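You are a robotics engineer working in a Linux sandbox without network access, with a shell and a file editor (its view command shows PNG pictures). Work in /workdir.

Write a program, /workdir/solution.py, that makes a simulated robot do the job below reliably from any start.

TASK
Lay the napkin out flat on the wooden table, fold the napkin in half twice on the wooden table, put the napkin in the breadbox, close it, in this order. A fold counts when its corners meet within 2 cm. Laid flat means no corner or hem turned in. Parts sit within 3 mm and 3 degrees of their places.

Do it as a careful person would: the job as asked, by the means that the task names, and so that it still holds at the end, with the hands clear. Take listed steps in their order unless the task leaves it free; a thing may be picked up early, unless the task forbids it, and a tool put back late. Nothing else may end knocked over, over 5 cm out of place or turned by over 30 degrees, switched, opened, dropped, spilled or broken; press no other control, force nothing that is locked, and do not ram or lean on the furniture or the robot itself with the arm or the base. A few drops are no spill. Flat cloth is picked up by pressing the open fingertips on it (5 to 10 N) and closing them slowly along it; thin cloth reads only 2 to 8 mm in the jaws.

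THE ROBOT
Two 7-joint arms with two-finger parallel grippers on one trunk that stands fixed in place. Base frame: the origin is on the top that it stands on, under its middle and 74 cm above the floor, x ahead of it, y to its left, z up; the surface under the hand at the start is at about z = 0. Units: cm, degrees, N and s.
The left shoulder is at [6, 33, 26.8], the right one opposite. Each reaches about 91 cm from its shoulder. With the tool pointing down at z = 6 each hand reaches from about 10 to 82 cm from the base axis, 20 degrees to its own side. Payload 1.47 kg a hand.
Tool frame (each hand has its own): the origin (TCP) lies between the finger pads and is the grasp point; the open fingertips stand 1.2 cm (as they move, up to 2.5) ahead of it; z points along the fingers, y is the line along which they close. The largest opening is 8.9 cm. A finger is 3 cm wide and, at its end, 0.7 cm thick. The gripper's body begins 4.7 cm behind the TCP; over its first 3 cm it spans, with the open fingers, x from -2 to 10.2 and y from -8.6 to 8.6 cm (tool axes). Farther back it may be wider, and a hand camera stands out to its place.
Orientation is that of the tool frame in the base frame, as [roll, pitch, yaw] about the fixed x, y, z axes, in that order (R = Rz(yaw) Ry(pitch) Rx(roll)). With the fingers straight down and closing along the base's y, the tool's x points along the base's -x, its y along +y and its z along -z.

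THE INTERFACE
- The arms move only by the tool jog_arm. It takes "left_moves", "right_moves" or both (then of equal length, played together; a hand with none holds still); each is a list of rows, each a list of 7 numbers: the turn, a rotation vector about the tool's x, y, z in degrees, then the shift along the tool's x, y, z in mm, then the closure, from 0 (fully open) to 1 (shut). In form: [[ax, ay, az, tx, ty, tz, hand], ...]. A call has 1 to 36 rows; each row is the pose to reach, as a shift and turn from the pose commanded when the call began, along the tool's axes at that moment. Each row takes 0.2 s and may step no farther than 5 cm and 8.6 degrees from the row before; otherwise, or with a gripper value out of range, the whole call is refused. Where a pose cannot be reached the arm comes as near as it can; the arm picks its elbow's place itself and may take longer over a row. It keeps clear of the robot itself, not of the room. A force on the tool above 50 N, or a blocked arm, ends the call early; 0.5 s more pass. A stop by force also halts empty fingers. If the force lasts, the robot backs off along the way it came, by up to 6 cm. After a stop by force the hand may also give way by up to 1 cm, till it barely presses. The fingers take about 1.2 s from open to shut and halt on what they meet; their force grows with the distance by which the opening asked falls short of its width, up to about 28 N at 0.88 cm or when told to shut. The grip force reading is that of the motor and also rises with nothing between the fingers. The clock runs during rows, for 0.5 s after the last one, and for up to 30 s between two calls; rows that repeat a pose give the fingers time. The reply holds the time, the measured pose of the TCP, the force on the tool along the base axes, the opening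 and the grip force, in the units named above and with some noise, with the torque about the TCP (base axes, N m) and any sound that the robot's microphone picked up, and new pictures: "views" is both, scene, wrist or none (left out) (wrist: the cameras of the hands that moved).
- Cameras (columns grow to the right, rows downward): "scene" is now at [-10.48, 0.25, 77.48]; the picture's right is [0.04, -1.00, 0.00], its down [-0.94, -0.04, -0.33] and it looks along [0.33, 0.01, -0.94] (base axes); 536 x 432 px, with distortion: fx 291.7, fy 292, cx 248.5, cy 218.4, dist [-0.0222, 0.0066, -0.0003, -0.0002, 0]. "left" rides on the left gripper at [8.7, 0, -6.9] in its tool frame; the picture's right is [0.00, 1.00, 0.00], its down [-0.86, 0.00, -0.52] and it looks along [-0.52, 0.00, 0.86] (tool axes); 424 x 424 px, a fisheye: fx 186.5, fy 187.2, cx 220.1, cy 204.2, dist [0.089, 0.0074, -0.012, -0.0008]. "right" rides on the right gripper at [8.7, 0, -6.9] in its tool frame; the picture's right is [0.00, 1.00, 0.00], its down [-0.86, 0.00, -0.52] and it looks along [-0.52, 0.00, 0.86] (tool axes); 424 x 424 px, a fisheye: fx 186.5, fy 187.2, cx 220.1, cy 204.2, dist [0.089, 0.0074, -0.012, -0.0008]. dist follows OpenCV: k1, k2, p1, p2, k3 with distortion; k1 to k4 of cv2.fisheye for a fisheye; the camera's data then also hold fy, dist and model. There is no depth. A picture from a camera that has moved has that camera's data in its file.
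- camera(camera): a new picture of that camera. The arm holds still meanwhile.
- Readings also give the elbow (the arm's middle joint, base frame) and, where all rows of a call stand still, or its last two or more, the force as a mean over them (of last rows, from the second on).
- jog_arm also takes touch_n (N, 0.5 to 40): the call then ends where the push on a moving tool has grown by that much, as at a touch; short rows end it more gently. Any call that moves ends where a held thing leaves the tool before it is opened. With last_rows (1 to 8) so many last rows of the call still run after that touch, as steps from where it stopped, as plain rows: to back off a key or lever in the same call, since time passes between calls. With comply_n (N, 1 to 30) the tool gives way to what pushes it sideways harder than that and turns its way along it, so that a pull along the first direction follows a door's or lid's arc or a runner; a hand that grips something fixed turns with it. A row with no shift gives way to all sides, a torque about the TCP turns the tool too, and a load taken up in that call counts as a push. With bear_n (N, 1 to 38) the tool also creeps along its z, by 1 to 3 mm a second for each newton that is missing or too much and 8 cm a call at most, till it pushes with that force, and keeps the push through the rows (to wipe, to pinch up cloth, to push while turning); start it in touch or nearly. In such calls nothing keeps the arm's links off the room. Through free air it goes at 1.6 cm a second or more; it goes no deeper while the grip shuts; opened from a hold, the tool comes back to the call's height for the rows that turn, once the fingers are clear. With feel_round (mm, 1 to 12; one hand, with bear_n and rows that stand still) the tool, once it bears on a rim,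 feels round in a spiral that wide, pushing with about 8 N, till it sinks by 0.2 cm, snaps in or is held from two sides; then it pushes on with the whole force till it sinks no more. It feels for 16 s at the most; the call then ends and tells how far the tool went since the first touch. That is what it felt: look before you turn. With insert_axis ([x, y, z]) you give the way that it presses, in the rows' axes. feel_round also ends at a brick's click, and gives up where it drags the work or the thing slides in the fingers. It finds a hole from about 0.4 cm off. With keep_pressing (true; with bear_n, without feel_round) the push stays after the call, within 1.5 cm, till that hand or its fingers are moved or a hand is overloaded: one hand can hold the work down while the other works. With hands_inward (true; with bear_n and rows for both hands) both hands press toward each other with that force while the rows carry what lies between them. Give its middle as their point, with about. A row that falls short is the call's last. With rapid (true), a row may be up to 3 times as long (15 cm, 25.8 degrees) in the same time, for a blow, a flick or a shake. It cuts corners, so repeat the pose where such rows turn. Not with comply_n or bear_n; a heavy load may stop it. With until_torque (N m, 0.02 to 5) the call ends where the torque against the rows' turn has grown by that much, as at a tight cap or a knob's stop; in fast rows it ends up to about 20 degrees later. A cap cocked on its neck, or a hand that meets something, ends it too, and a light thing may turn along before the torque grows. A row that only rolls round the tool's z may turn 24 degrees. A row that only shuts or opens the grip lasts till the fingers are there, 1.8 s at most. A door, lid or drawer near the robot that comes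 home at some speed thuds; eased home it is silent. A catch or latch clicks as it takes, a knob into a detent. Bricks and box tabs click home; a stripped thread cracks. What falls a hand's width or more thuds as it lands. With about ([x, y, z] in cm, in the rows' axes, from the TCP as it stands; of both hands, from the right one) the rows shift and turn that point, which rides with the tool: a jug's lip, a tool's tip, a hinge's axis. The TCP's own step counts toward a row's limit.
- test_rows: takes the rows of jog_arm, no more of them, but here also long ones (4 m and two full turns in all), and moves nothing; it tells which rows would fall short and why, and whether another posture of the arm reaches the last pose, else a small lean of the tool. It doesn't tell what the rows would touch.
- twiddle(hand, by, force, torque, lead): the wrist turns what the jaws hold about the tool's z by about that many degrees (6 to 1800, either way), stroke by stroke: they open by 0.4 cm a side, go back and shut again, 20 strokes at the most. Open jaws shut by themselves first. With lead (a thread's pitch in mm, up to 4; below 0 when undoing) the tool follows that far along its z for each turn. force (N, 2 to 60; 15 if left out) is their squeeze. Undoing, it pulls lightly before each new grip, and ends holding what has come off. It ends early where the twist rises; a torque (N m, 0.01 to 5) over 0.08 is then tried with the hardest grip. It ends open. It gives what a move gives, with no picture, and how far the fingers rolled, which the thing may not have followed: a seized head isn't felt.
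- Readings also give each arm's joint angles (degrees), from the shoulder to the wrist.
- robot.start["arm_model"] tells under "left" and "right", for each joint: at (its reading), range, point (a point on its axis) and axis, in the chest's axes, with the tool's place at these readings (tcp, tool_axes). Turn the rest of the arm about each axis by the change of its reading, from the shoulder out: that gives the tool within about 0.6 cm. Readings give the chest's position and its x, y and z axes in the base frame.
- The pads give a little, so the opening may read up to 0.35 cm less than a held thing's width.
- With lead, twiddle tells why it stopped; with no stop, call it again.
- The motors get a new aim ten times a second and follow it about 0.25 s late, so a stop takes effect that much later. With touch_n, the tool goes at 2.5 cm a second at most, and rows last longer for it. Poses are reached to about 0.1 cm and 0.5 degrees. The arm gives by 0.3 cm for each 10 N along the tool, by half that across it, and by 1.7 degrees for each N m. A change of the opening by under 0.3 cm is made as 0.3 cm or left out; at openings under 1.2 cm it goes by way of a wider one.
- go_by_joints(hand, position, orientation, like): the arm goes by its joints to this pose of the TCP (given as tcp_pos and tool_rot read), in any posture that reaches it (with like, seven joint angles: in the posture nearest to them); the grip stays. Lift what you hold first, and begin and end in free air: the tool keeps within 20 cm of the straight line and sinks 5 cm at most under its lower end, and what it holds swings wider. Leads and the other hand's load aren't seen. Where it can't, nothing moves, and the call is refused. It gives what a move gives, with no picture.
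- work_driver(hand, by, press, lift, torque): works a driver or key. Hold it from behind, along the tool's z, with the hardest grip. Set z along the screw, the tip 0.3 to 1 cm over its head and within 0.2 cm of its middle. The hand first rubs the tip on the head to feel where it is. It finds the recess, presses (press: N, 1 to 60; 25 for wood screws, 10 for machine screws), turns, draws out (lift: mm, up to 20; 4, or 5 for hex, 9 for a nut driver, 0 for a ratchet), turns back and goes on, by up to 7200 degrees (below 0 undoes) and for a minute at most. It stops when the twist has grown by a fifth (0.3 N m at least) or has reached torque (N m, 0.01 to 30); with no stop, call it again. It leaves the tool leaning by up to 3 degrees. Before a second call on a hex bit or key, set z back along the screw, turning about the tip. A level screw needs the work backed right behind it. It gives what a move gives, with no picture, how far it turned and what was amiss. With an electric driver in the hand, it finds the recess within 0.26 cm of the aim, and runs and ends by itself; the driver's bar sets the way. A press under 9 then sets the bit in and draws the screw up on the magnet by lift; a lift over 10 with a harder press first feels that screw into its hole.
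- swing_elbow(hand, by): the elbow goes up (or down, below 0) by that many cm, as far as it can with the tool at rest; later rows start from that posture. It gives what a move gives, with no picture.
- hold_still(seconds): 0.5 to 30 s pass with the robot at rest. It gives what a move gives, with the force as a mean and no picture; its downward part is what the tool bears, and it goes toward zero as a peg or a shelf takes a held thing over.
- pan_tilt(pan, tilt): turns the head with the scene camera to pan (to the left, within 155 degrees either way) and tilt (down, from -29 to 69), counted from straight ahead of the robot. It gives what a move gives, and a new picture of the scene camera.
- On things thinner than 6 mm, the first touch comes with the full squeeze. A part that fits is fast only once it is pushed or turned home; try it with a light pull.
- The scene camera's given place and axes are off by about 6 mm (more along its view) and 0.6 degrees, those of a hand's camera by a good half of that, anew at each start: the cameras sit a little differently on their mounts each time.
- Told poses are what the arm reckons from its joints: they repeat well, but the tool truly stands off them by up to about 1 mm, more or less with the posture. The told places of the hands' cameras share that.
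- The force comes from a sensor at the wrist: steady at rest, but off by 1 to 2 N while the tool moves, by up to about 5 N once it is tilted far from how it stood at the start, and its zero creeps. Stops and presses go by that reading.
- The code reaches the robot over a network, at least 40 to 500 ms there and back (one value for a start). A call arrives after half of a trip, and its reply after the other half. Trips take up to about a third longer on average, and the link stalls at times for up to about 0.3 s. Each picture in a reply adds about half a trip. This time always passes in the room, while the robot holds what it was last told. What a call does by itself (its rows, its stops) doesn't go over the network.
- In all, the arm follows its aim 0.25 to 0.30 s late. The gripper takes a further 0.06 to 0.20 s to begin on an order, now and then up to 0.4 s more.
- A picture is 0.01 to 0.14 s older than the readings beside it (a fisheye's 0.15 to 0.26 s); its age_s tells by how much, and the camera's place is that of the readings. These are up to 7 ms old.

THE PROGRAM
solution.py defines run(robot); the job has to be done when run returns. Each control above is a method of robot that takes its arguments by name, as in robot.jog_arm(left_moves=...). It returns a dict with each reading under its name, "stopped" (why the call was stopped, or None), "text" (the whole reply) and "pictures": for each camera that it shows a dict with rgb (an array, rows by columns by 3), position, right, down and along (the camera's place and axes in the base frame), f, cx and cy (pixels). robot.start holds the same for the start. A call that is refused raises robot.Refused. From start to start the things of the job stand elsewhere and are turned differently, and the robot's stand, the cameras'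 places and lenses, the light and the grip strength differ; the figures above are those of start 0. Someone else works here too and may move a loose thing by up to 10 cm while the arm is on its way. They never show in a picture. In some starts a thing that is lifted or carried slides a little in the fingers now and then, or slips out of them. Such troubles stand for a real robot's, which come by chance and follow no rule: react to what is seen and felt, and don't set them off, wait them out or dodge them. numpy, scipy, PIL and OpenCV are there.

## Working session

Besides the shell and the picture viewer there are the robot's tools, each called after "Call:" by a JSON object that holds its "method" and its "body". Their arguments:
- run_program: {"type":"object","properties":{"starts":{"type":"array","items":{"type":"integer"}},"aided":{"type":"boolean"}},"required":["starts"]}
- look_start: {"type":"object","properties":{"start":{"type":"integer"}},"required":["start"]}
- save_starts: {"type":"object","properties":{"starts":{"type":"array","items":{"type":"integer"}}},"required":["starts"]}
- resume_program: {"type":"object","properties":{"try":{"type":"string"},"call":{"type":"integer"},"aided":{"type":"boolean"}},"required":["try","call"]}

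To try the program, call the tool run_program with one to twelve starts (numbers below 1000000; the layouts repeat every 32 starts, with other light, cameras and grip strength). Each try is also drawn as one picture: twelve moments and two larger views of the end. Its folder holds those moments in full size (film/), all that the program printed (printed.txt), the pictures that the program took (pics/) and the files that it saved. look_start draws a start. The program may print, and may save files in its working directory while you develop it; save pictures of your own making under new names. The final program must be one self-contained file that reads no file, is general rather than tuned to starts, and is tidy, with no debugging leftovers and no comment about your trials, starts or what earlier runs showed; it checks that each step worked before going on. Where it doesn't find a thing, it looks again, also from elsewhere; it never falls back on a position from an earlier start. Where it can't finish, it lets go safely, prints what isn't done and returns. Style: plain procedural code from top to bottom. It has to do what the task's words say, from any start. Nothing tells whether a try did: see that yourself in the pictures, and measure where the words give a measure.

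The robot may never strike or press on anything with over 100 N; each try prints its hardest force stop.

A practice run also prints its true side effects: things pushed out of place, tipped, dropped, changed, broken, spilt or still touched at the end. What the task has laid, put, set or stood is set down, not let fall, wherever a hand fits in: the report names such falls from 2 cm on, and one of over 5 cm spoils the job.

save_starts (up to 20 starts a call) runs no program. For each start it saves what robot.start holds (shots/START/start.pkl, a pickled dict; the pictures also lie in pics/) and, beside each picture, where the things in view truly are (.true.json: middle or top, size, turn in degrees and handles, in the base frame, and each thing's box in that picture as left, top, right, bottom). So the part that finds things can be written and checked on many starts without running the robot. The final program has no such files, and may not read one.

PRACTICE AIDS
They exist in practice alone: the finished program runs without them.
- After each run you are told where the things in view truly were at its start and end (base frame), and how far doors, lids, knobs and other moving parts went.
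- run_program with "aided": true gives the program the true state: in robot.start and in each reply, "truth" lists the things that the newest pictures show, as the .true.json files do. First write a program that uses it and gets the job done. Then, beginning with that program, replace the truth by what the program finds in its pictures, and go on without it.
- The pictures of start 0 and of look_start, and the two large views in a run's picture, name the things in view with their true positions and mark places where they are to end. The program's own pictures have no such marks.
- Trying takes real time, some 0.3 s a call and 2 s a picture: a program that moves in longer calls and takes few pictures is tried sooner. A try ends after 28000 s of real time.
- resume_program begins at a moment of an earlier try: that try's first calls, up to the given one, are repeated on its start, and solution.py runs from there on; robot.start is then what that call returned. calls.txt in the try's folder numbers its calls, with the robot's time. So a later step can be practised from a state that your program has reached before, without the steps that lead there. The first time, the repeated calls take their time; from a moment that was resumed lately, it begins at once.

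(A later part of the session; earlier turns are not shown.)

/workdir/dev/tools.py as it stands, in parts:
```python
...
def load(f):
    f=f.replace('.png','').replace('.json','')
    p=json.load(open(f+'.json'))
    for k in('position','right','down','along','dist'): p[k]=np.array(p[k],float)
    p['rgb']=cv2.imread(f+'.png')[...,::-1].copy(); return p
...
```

```bash
cd /workdir; ls runs | tr '\n' ' '; echo; cat dev/stg.py dev/raw.py dev/tip.py dev/r1.py dev/mock.py; nproc; diff <(sed -n '/^def drape/,/^def corner_near/p' dev/main_v2.py) <(sed -n '/^def drape/,/^def corner_near/p' dev/main.py)
```

```text
002_start1 004_start1 005_start0 005_start17 005_start5 005_start8 006_start0 006_start1 006_start17 006_start18 006_start2 006_start3 006_start5 006_start8 007_start8 008_start18 009_start8 010_start8 011_start8 012_start8 013_start0 013_start1 013_start13 013_start16 013_start22 013_start25 013_start28 013_start29 013_start4 013_start5 013_start7 013_start9 014_start0 014_start2 014_start8 014_start9 015_start0 016_start0 017_start0 018_start0 019_start0 020_start0 021_start0 022_start0 023_start0 024_start0 025_start0 026_start0 027_start0 028_start0 029_start0 030_start0 030_start17 030_start2 030_start5 030_start8 030_start9 
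exec(open('/workdir/dev/tools.py').read())
import sys,re
# stg.py out pattern half scale cols runs...
out,pat,half,scale,cols=sys.argv[1],sys.argv[2],float(sys.argv[3]),float(sys.argv[4]),int(sys.argv[5])
ims=[]
for r in sys.argv[6:]:
    fs={}
    for f in sorted(glob.glob(f'{r}/k*.pkl')):
        tag=f.split('_')[-1][:-4]
        if re.fullmatch(pat,tag): fs[tag if tag[0]=='u' else f]=f
    for f in fs.values():
        d=pickle.load(open(f,'rb'))
        v=top_view(d['pic'],0.4); m=cloth_mask(v)
        t=(d['truth'] or {}).get('napkin')
        pts=[(k[:2],str(i),(0,0,255)) for i,k in enumerate(t['own_corners'])] if t else []
        o=outline(m)
        if len(o)<60: ims.append(np.zeros((9,9,3),np.uint8)); continue
        c=(o.max(0)+o.min(0))/2
        im=draw(v,m*0,pts,centre=c,half=half,scale=scale,label=r.split('start')[-1]+' '+f.split('/')[-1][1:-4])
        sv=survey(v,m); a=to_px(c+half).astype(int).clip(0)
        for p,hm in list(zip(o,sv['hem']))[::2]:
            cv2.circle(im,tuple(((to_px(p)-a+0.5)*scale-0.5).round().astype(int).tolist()),0,(0,255,0) if hm else (0,0,0),-1)
        ims.append(im)
    if len(sys.argv)>7 and pat.startswith('u'):
        while len(ims)%cols: ims.append(np.zeros((9,9,3),np.uint8))
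save(out,grid(ims,cols))
exec(open('/workdir/dev/tools.py').read())
import sys
# raw.py out cols crop(x0,y0,x1,y1) scale files...
out,cols,crop,scale=sys.argv[1],int(sys.argv[2]),[int(a) for a in sys.argv[3].split(',')],float(sys.argv[4])
ims=[]
for f in sys.argv[5:]:
    d=pickle.load(open(f,'rb')); im=d['pic']['rgb'][crop[1]:crop[3],crop[0]:crop[2]]
    im=cv2.resize(im,None,fx=scale,fy=scale,interpolation=cv2.INTER_CUBIC)
    t=(d['truth'] or {}).get('napkin')
    if t:
        u,v,ok=project(d['pic'],t['own_corners'])
        for a,b in zip(u,v): cv2.circle(im,(int((a-crop[0])*scale),int((b-crop[1])*scale)),4,(0,0,255),1)
    cv2.putText(im,f.split('/')[-2].split('_')[-1]+' '+f.split('/')[-1][:-4],(3,14),0,0.5,(0,255,255),1); ims.append(im)
save(out,grid(ims,cols))
exec(open('/workdir/dev/tools.py').read())
import sys
# tip.py out cols half scale file:corner...
out,cols,half,scale=sys.argv[1],int(sys.argv[2]),int(sys.argv[3]),float(sys.argv[4])
ims=[]
for a in sys.argv[5:]:
    f,i=a.split(':'); d=pickle.load(open(f,'rb')); k=np.array(d['truth']['napkin']['own_corners'])
    u,v,ok=project(d['pic'],k); 
    for j in i:
        cu,cv=int(u[int(j)]),int(v[int(j)])
        im=np.pad(d['pic']['rgb'],((300,300),(300,300),(0,0)))[cv-half+300:cv+half+300,cu-half+300:cu+half+300]
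        im=cv2.resize(im,None,fx=scale,fy=scale,interpolation=cv2.INTER_CUBIC)
        for n,(a_,b_) in enumerate(zip(u,v)):
            p=(int((a_-cu+half+.5)*scale),int((b_-cv+half+.5)*scale)); cv2.circle(im,p,3,(0,0,255),1); cv2.putText(im,str(n),p,0,0.4,(0,0,255),1)
        cv2.putText(im,f.split('/')[-2][:3]+' '+f.split('/')[-1][:-4]+' z=%.1f'%k[int(j),2],(3,14),0,0.5,(0,255,255),1); ims.append(im)
save(out,grid(ims,cols))


def restore(robot, mount, box, lid, edge):
    begin(robot)
    S.update(mount={h: np.array(m) for h, m in zip(HANDS, mount)}, box=np.array(box), lid=np.array(lid), edge=edge, rounds=ROUNDS, used=[])


M0 = ([-0.21, .39, -.01], [-.01, .36, -.05])
M8 = ([-.18, .58, -.62], [.05, .29, -.76])
M9 = ([-.03, .55, -.38], [.08, .32, -.65])
exec(open('/workdir/dev/tools.py').read()); exec(open('/workdir/dev/main.py').read())
log=print; lid_truth=lambda:None; keep=lambda *a:None; nap=lambda:None
class Mock:
    class Refused(Exception): pass
    def __init__(s):
        s.p={'left':np.array([34.3,43.6,34.]),'right':np.array([38.5,7,33.])}; s.R={h:np.diag([-1.,1,-1]) for h in HANDS}; s.w={h:8.88 for h in HANDS}; s.t=0
        s.tw={h:twist(h,s.p[h],179.9) for h in HANDS}; s.pic=None; s.start=s.rep()
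    def rep(s):
        r={'time_s':round(s.t,1),'stopped':None,'text':'','pictures':{h:s.pic for h in HANDS}}
        for h in HANDS:
            r[h+'_tcp_pos']=s.p[h].tolist(); r[h+'_tool_rot']=Rot.from_matrix(s.R[h]).as_euler('xyz',degrees=True).tolist(); r[h+'_grip_width']=max(s.w[h],0.2); r[h+'_grip_force']=0; r[h+'_force']=[0,0,0]
            r[h+'_joint angles']=[0,0,0,0,0,0,s.tw[h]*(1 if h=='left' else -1)]
        return r
    def track(s,h):
        s.tw[h]+=wrap(twist(h,s.p[h],angle(s.R[h][:2,0]))-s.tw[h])
        if abs(s.tw[h])>165: print('  !!twist',h,round(s.tw[h]),s.p[h].round(1))
        r=np.linalg.norm(s.p[h][:2]-BASE[h])
        if r<23 or r>77: print('  !!radius',h,r.round(1),s.p[h].round(1))
    def jog_arm(s,left_moves=None,right_moves=None,**kw):
        for h,rows in (('left',left_moves),('right',right_moves)):
            if rows is None: continue
            assert len(rows)<=36
            if len(rows)==36: print('  (36 rows)')
            p0,R0=s.p[h].copy(),s.R[h].copy()
            for r in rows:
                p=p0+R0@np.array(r[3:6])/10; R=R0@Rot.from_rotvec(r[:3],degrees=True).as_matrix()
                assert np.linalg.norm(p-s.p[h])<=5 and np.degrees(Rot.from_matrix(s.R[h].T@R).magnitude())<=8.6,(h,p,s.p[h],np.degrees(Rot.from_matrix(s.R[h].T@R).magnitude()))
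                assert 0<=r[6]<=1
                s.p[h],s.R[h],s.w[h]=p,R,8.88*(1-r[6]); s.track(h)
            n=len(rows)
        s.t+=0.2*n+0.7
        return s.rep()
    def go_by_joints(s,hand,position,orientation,like):
        s.p[hand]=np.array(position); s.R[hand]=Rot.from_euler('xyz',orientation,degrees=True).as_matrix(); s.tw[hand]=twist(hand,s.p[hand],angle(s.R[hand][:2,0])); s.t+=3
        return s.rep()
    def camera(s,camera): return s.rep()
    def hold_still(s,seconds): return s.rep()
m=Mock(); begin(m)
L=lambda f: pickle.load(open(sorted(glob.glob('/workdir/runs/'+f))[0],'rb'))
m.pic=L('014_start0/k*_zone.pkl')['pic']; S['box']=np.array([38.3,-14,0])
S['rounds'],S['used']=7,[]
print(survey_table())
def rim(f):
    d=L(f); m.pic=d['pic']; tr=d['truth']
    S['box']=np.r_[tr['breadbox']['centre'][:2],0]; S['lid']=np.r_[tr['breadbox lid']['centre'][:2],0]; S['edge']=S['box'][0]+16
    print('=====',f,S['box'],S['lid'])
    return find_napkin('x')
if __name__=='__main__':
    for s in (0,1,5,8):
        sv=rim(f'006_start{s}/k*_heap.pkl'); t=best_tip(sv); print(t); drape(*t)
    sv=rim('006_start8/k*_laid1.pkl'); t=best_tip(sv); print(t); drape(*t)
    for f in ('006_start8/k*_flat.pkl','006_start5/k*_flat.pkl','006_start18/k*_flat.pkl','010_start8/k*_Bflat.pkl'):
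        sv=rim(f); spread(*best_hem(sv))
    r=rectangle(rim('011_start8/k*_Aflat.pkl')['rim']); m.pic=L('012_start8/k*_Bflat.pkl')['pic']
    press_out(r,[-135,45]); r=fold_once(r); r=fold_again(r); r['corners']={45:np.array([45,25.]),135:np.array([28.5,25]),-135:np.array([28.5,8.]),-45:np.array([45,8.])}; stow(r)
2
5c5
<     end, way = np.array([S["edge"] - 5, min(y1 - 5, y0 + 41)]), unit(52)
---
>     end, way = np.array([S["edge"] - 5.5, min(y1 - 5, y0 + 41)]), unit(52)
11c11
<     carry({h: [air(h, start + s * way, z, first + (last - first) * s / 49) for s, z in ((1, 48), (22, 30), (42, 11), (49, 4))]}, 3.5)
---
>     carry({h: [air(h, start + s * way, z, first + (last - first) * s / 49) for s, z in ((1, 47), (22, 29), (41, 10), (47, 4))]}, 3.5)
18c18
<     return {h: hold(h, mid + side * unit(line) * gap / 2, z, cams[h]) + np.r_[0, 0, 0, 0, unit(cams[h]) * 8 * (gap < 16)] for h, side in (("left", 1), ("right", -1))}
---
>     return {h: hold(h, mid + side * unit(line) * gap / 2, z, cams[h]) + np.r_[0, 0, 0, 0, unit(cams[h]) * 9 * (gap < 16 and h == "left")] for h, side in (("left", 1), ("right", -1))}
35c35
<     x = min(S["edge"] - 3.6, 52.5)
---
>     x = min(S["edge"] - 6.3, 51)
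37c37
<     ends = {"left": np.array([x, y0 + 36]), "right": np.array([x - 30, y0 + 36])}
---
>     ends = {"left": np.array([x, y0 + 35]), "right": np.array([x - 27.5, y0 + 35])}
42c42
<     gap, hang = gap - 0.3, np.array([x - 15, y0 + 2])
---
>     gap, hang = gap - 0.3, np.array([x - 13.7, y0 + 2])
45,47c45,47
<                    abreast((first + hang) / 2, 36, line / 2, gap, cam_at(0.5, 0.5)), abreast(hang, 39, 0, gap, cam_at(1, 0.7))), 3.5)
<     if gap < 29.4:
<         carry(abreast(hang, 39, 0, 30.2, cam_at(1, 0.7)), 0.5, touch_n=2.5)
---
>                    abreast((first + hang) / 2, 35, line / 2, gap, cam_at(0.5, 0.5)), abreast(hang, 38, 0, gap, cam_at(1, 0.7))), 3.5)
>     if gap < 27.2:
>         carry(abreast(hang, 38, 0, 28.2, cam_at(1, 0.7)), 0.5, touch_n=2.5)
50c50
<     stages = ((0.5, 37, 0.7), (7, 31.5, 0.8), (19, 19.5, 1), (31, 8, 1), (35.5, 6, 1), (34.2, 3.2, 1), (35.8, 3.1, 1))
---
>     stages = ((0.5, 35.5, 0.7), (3, 32.5, 0.8), (8, 30, 0.8), (19, 20, 1), (30, 9, 1), (34, 5.2, 1), (35.3, 3.4, 1), (35.3, 3.4, 1))
```

```bash
cd /workdir; python3 -c "
import json,glob
f=sorted(glob.glob('shots/0/pics/*.true.json')+glob.glob('shots/0/*.true.json'))
print(f)
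print(json.dumps(json.load(open(f[0])),indent=0)[:2500])
"; for d in runs/014_* runs/018_*; do echo == $d; grep -E "napkin|->" $d/log.txt | cut -c1-170 | head -30; done
```

```text
['shots/0/pics/000_left.true.json', 'shots/0/pics/000_right.true.json', 'shots/0/pics/000_scene.true.json']
{
"time_s": 0.0,
"things": [
{
"name": "napkin",
"centre": [
7.6,
58.5,
1.8
],
"corners": [
[
19.0,
56.4,
1.1
],
[
5.9,
69.1,
0.1
],
[
-1.5,
51.3,
0.1
],
[
7.4,
45.1,
0.1
]
],
"top_z": 5.7,
"own_corners": [
[
5.6,
62.8,
0.1
],
[
13.8,
66.0,
1.2
],
[
14.9,
55.0,
0.4
],
[
-1.5,
51.3,
0.1
]
],
"lies_open": 0.27,
"box": [
228,
-29,
387,
92
]
},
{
"name": "wooden table",
"top": [
15.3,
16.0,
0.0
],
"size": [
142.0,
78.0
],
"yaw": -90.0
},
{
"name": "breadbox inside",
"top": [
38.3,
-14.0,
0.6
],
"size": [
22.4,
22.4
],
"yaw": 90.0
},
{
"name": "breadbox lid",
"centre": [
39.3,
58.0,
2.1
],
"size": [
24.0,
24.0,
4.2
],
"yaw": 90.0,
"tilt": 0,
"foot_top_z": [
0.0,
4.2
],
"box": [
230,
108,
347,
210
]
},
{
"name": "breadbox",
"centre": [
38.3,
-14.0,
2.5
],
"size": [
24.0,
24.0,
5.0
],
"yaw": 90.0,
"tilt": 0,
"foot_top_z": [
0.0,
5.0
],
"box": [
-12,
117,
78,
213
]
}
]
}
== runs/014_start0
  table [ 38.04437101 -13.63911378   0.        ] [38.91491938 58.02604804  0.        ] 54.42631306796926 {'napkin': [7.6, 58.5, 1.8], 'wooden table': [15.3, 16.0, 0.0], '
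     napkin ([[5.6, 62.8, 0.1], [13.8, 66.0, 1.2], [14.9, 55.0, 0.4], [-1.5, 51.3, 0.1]], 0.27, 5.7)
-> drape [13.2 63.3] 36
     napkin ([[26.1, 16.0, 0.7], [46.2, 38.4, 2.5], [34.3, 17.1, 0.6], [25.8, 4.9, 0.1]], 0.45, 2.6)
-> drape [35.5  5.5] -41
     napkin ([[42.1, 23.9, 1.4], [27.3, 18.3, 0.1], [28.3, 8.7, 1.1], [48.5, 27.5, 0.1]], 0.36, 3.0)
-> drape [28.5 11.4] -100
     napkin ([[22.2, 4.7, 0.1], [27.4, 16.6, 0.1], [47.8, 37.0, 1.8], [36.3, 7.2, 1.5]], 0.42, 3.1)
-> spread ({'right': array([35.55486897,  9.78367594]), 'left': array([46.39949657, 35.20056166])}, {'right': np.float64(276.4238085892307), 'left': np.float64(45.2181651
     napkin ([[20.4, 1.9, 3.5], [52.9, 1.4, 4.9], [53.4, 1.2, 38.3], [20.2, 1.5, 36.6]], 0.08, 38.4)
     napkin ([[17.8, 5.5, 0.1], [51.3, 6.8, 1.0], [52.0, 39.7, 0.1], [18.2, 39.0, 0.3]], 0.99, 1.0)
     napkin ([[17.8, 5.5, 0.1], [51.3, 6.8, 1.0], [52.0, 39.7, 0.1], [18.2, 39.0, 0.3]], 0.99, 1.0)
== runs/014_start2
== runs/014_start8
  table [43.42711179 -8.88008961 -1.        ] [44.33047132 63.52223237  1.        ] 59.64300069346537 {'napkin': [15.6, 60.9, 1.7], 'wooden table': [20.3, 21.0, 0.0], 'br
     napkin ([[13.1, 63.4, 0.1], [19.9, 69.5, 0.8], [25.3, 55.9, 0.1], [6.4, 52.1, 0.1]], 0.29, 6.6)
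     napkin ([[13.1, 63.4, 0.1], [19.9, 69.5, 0.8], [25.3, 55.9, 0.1], [6.4, 52.1, 0.1]], 0.29, 6.6)
-> drape [26.4 56.8] -27
     napkin ([[24.9, 13.4, 0.1], [36.8, 13.2, 0.1], [49.7, 41.3, 1.0], [40.6, 18.5, 0.2]], 0.39, 3.3)
-> spread ({'right': array([36.22604826, 16.63512954]), 'left': array([50.42876778, 42.1976151 ])}, {'right': np.float64(278.4781829464104), 'left': np.float64(39.9539963
     napkin ([[22.4, 6.3, 5.9], [21.9, 6.7, 35.7], [54.3, 7.6, 35.0], [56.3, 5.3, 8.3]], 0.08, 37.5)
     napkin ([[23.9, 11.2, 0.1], [20.2, 43.5, 1.7], [51.5, 43.4, 0.1], [57.3, 17.4, 0.1]], 0.91, 1.7)
-> spread ({'right': array([25.87699452, 13.90769625]), 'left': array([54.86397807, 19.3237937 ])}, {'right': np.float64(233.13193725999994), 'left': np.float64(-32.74367
     napkin ([[22.5, 6.8, 36.2], [24.4, 8.7, 3.9], [56.4, 5.3, 4.2], [53.6, 6.3, 35.2]], 0.07, 37.1)
     napkin ([[20.8, 44.3, 1.0], [22.3, 13.5, 0.1], [53.1, 9.7, 0.8], [54.6, 43.4, 1.4]], 0.97, 1.4)
-> spread ({'right': array([51.63721968, 12.68125052]), 'left': array([52.92615375, 42.15623539])}, {'right': np.float64(307.0699906940247), 'left': np.float64(51.8191289
     napkin ([[53.9, 8.2, 4.3], [22.4, 4.9, 6.4], [22.9, 6.9, 37.3], [53.6, 6.7, 37.9]], 0.07, 37.9)
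     napkin ([[53.8, 8.4, 0.1], [21.5, 11.2, 1.6], [21.0, 43.3, 0.8], [54.5, 42.8, 0.4]], 0.99, 1.6)
     napkin ([[53.8, 8.4, 0.1], [21.5, 11.2, 1.6], [21.0, 43.3, 0.8], [54.5, 42.8, 0.4]], 0.99, 1.6)
== runs/014_start9
  table [ 43.15806676 -18.55617623   0.        ] [44.39535618 52.96495429 -1.        ] 59.530936097454 {'napkin': [13.8, 55.3, 1.7], 'wooden table': [20.3, 11.0, 0.0], 'b
     napkin ([[9.7, 58.4, 0.1], [17.1, 64.4, 0.9], [26.8, 53.3, 0.1], [7.8, 44.9, 0.1]], 0.3, 5.6)
-> drape [25.4 53.6] 11
     napkin ([[29.6, -2.6, 0.1], [36.2, 19.3, 0.1], [53.2, 35.1, 0.2], [39.8, 12.6, 0.1]], 0.37, 3.7)
-> drape [31.7 -1.1] -142
     napkin ([[52.0, 32.4, 2.1], [31.3, 7.3, 1.7], [26.4, -2.3, 0.1], [35.9, 7.7, 0.2]], 0.34, 2.5)
-> spread ({'right': array([42.9417961 ,  7.26014842]), 'left': array([51.49158968, 30.92198318])}, {'right': np.float64(304.11443887061694), 'left': np.float64(61.182597
     napkin ([[54.6, -3.4, 37.4], [46.6, -2.4, 4.1], [14.3, -1.5, 13.2], [21.7, -3.0, 30.3]], 0.11, 37.4)
     napkin ([[52.9, 34.1, 0.1], [46.1, 0.4, 0.1], [16.9, 14.6, 0.1], [21.7, 25.3, 0.1]], 0.79, 3.0)
-> spread ({'right': array([44.49793705,  3.23996042]), 'left': array([50.628664  , 32.37943008])}, {'right': np.float64(302.0860051188695), 'left': np.float64(33.6273011
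     napkin ([[54.3, -3.4, 36.1], [22.8, -3.3, 36.1], [23.3, -2.7, 3.8], [56.4, -4.5, 5.3]], 0.08, 37.2)
     napkin ([[55.1, 30.5, 0.2], [22.8, 29.9, 0.2], [22.7, -0.1, 0.1], [56.8, 1.6, 0.1]], 0.91, 0.9)
-> spread ({'right': array([23.912169 , 29.7056151]), 'left': array([53.82040428, 30.44877397])}, {'right': np.float64(137.58260470523612), 'left': np.float64(49.78219752
     napkin ([[55.2, -4.2, 36.3], [22.8, -3.5, 36.1], [22.1, -7.0, 4.5], [54.4, 2.6, 5.0]], 0.12, 37.3)
     napkin ([[54.7, 32.0, 0.4], [21.6, 30.5, 0.2], [22.3, 0.3, 0.1], [56.5, 3.4, 0.1]], 0.9, 0.9)
-> spread ({'right': array([22.94739707, 30.16782836]), 'left': array([52.56532845, 31.76788672])}, {'right': np.float64(140.1271693577397), 'left': np.float64(55.7831393
     napkin ([[54.8, -4.4, 37.3], [22.5, -3.9, 36.1], [20.2, -4.5, 4.5], [53.8, -5.2, 4.2]], 0.12, 37.4)
     napkin ([[54.1, 31.1, 0.4], [22.0, 30.6, 0.2], [21.3, 0.4, 0.1], [55.7, 2.6, 0.1]], 0.88, 1.3)
-> spread ({'right': array([23.33351236,  3.09699203]), 'left': array([53.36609852,  5.13551109])}, {'right': np.float64(223.97418467128114), 'left': np.float64(-38.53113
     napkin ([[55.6, -2.1, 3.2], [22.7, -0.7, 5.1], [22.6, -3.1, 36.1], [54.2, -3.1, 35.8]], 0.08, 37.4)
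     napkin ([[53.6, 2.6, 0.1], [20.2, 2.8, 1.0], [19.4, 33.8, 0.7], [53.4, 33.8, 1.0]], 0.93, 1.4)
== runs/018_start0
     napkin [[17.8, 5.5, 0.1], [51.3, 6.8, 1.0], [52.0, 39.7, 0.1], [18.2, 39.0, 0.3]] 0.99 1.0 apart [32.9 33.5 33.5 33.8 46.2 48.4]
     napkin [[18.0, 7.6, 0.1], [51.5, 9.2, 1.0], [53.3, 35.8, 0.1], [19.0, 37.5, 0.3]] 0.86 2.0 apart [26.7 29.9 33.6 34.3 43.1 45.2]
     napkin [[18.8, 23.3, 1.1], [52.1, 22.2, 3.4], [53.0, 23.4, 2.5], [19.1, 24.4, 2.0]] 0.09 18.5 apart [ 1.5  1.7 33.1 33.4 33.9 34.2]
     napkin [[18.3, 21.3, 0.4], [52.6, 20.7, 0.1], [53.0, 21.7, 0.4], [19.0, 22.3, 0.2]] 0.46 2.9 apart [ 1.1  1.2 33.6 34.  34.3 34.7]
     napkin [[18.3, 21.3, 0.4], [52.4, 20.9, 0.1], [52.9, 21.9, 0.4], [19.0, 22.3, 0.2]] 0.47 2.7 apart [ 1.2  1.2 33.4 33.9 34.1 34.6]
     napkin [[20.4, 21.2, 0.4], [51.2, 20.7, 0.1], [51.5, 21.7, 0.1], [21.2, 22.2, 0.2]] 0.44 2.8 apart [ 1.   1.3 30.  30.3 30.8 31.1]
     napkin [[26.3, 16.5, 0.3], [38.9, 8.6, 0.1], [30.3, 21.0, 1.4], [27.4, 21.9, 2.8]] 0.13 18.5 apart [ 3.3  6.1  6.1 14.9 15.1 17.8]
     napkin [[28.2, 16.3, 0.5], [40.0, 8.4, 0.1], [33.8, 21.1, 0.1], [30.7, 21.9, 0.1]] 0.26 3.9 apart [ 3.2  6.1  7.4 14.1 14.2 16.4]
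     napkin [[28.1, 16.5, 0.6], [40.0, 8.4, 0.1], [33.8, 21.1, 0.1], [30.7, 22.0, 0.1]] 0.27 3.8 apart [ 3.2  6.1  7.3 14.1 14.4 16.5]
```

```bash
cd /workdir; cat dev/tools.py; python3 dev/stg.py /tmp/a.png 'u\d+' 24 1.0 8 runs/014_start0 runs/014_start8 runs/014_start9 runs/030_start8 runs/030_start2; python3 -c "
from PIL import Image; print(Image.open('/tmp/a.png').size)"
```

```text
import json,pickle,glob,os
exec(open('/workdir/dev/base.py').read()); exec(open('/workdir/dev/vis.py').read()); exec(open('/workdir/dev/vbox.py').read())
def load(f):
    f=f.replace('.png','').replace('.json','')
    p=json.load(open(f+'.json'))
    for k in('position','right','down','along','dist'): p[k]=np.array(p[k],float)
    p['rgb']=cv2.imread(f+'.png')[...,::-1].copy(); return p
def save(f,im): cv2.imwrite(f,np.ascontiguousarray(im[...,::-1]) if im.ndim==3 else im)
def grid(ims,cols):
    H=max(a.shape[0] for a in ims);W=max(a.shape[1] for a in ims)
    ims=[np.pad(a,((0,H-a.shape[0]+2),(0,W-a.shape[1]+2),(0,0))) for a in ims]
    while len(ims)%cols: ims.append(np.zeros_like(ims[0]))
    return np.vstack([np.hstack(ims[i:i+cols]) for i in range(0,len(ims),cols)])
def draw(view,mask,pts=(),pad=6,scale=2,centre=None,half=None,label=''):
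    im=np.clip(view['rgb'],0,255).astype(np.uint8); im[~view['ok']]//=3
    o=outline(mask)
    if centre is None:
        if len(o)==0: return np.zeros((50,50,3),np.uint8)
        centre=(o.max(0)+o.min(0))/2; half=half or (o.max(0)-o.min(0)).max()/2+pad
    a=to_px(np.array(centre)+half).astype(int).clip(0); b=to_px(np.array(centre)-half).astype(int)
    im=cv2.resize(im[a[1]:b[1],a[0]:b[0]],None,fx=scale,fy=scale,interpolation=cv2.INTER_CUBIC)
    f=lambda p:tuple(((to_px(p)-a+0.5)*scale-0.5).round().astype(int).tolist())
    for p in o[::2]: cv2.circle(im,f(p),0,(0,255,0),-1)
    for p,txt,col in pts:
        cv2.circle(im,f(p),4,col,1); cv2.putText(im,txt,tuple(np.add(f(p),(5,-3)).tolist()),0,0.45,col,1)
    cv2.putText(im,label,(3,14),0,0.5,(0,255,255),1)
    return im
(1936, 1210)
```

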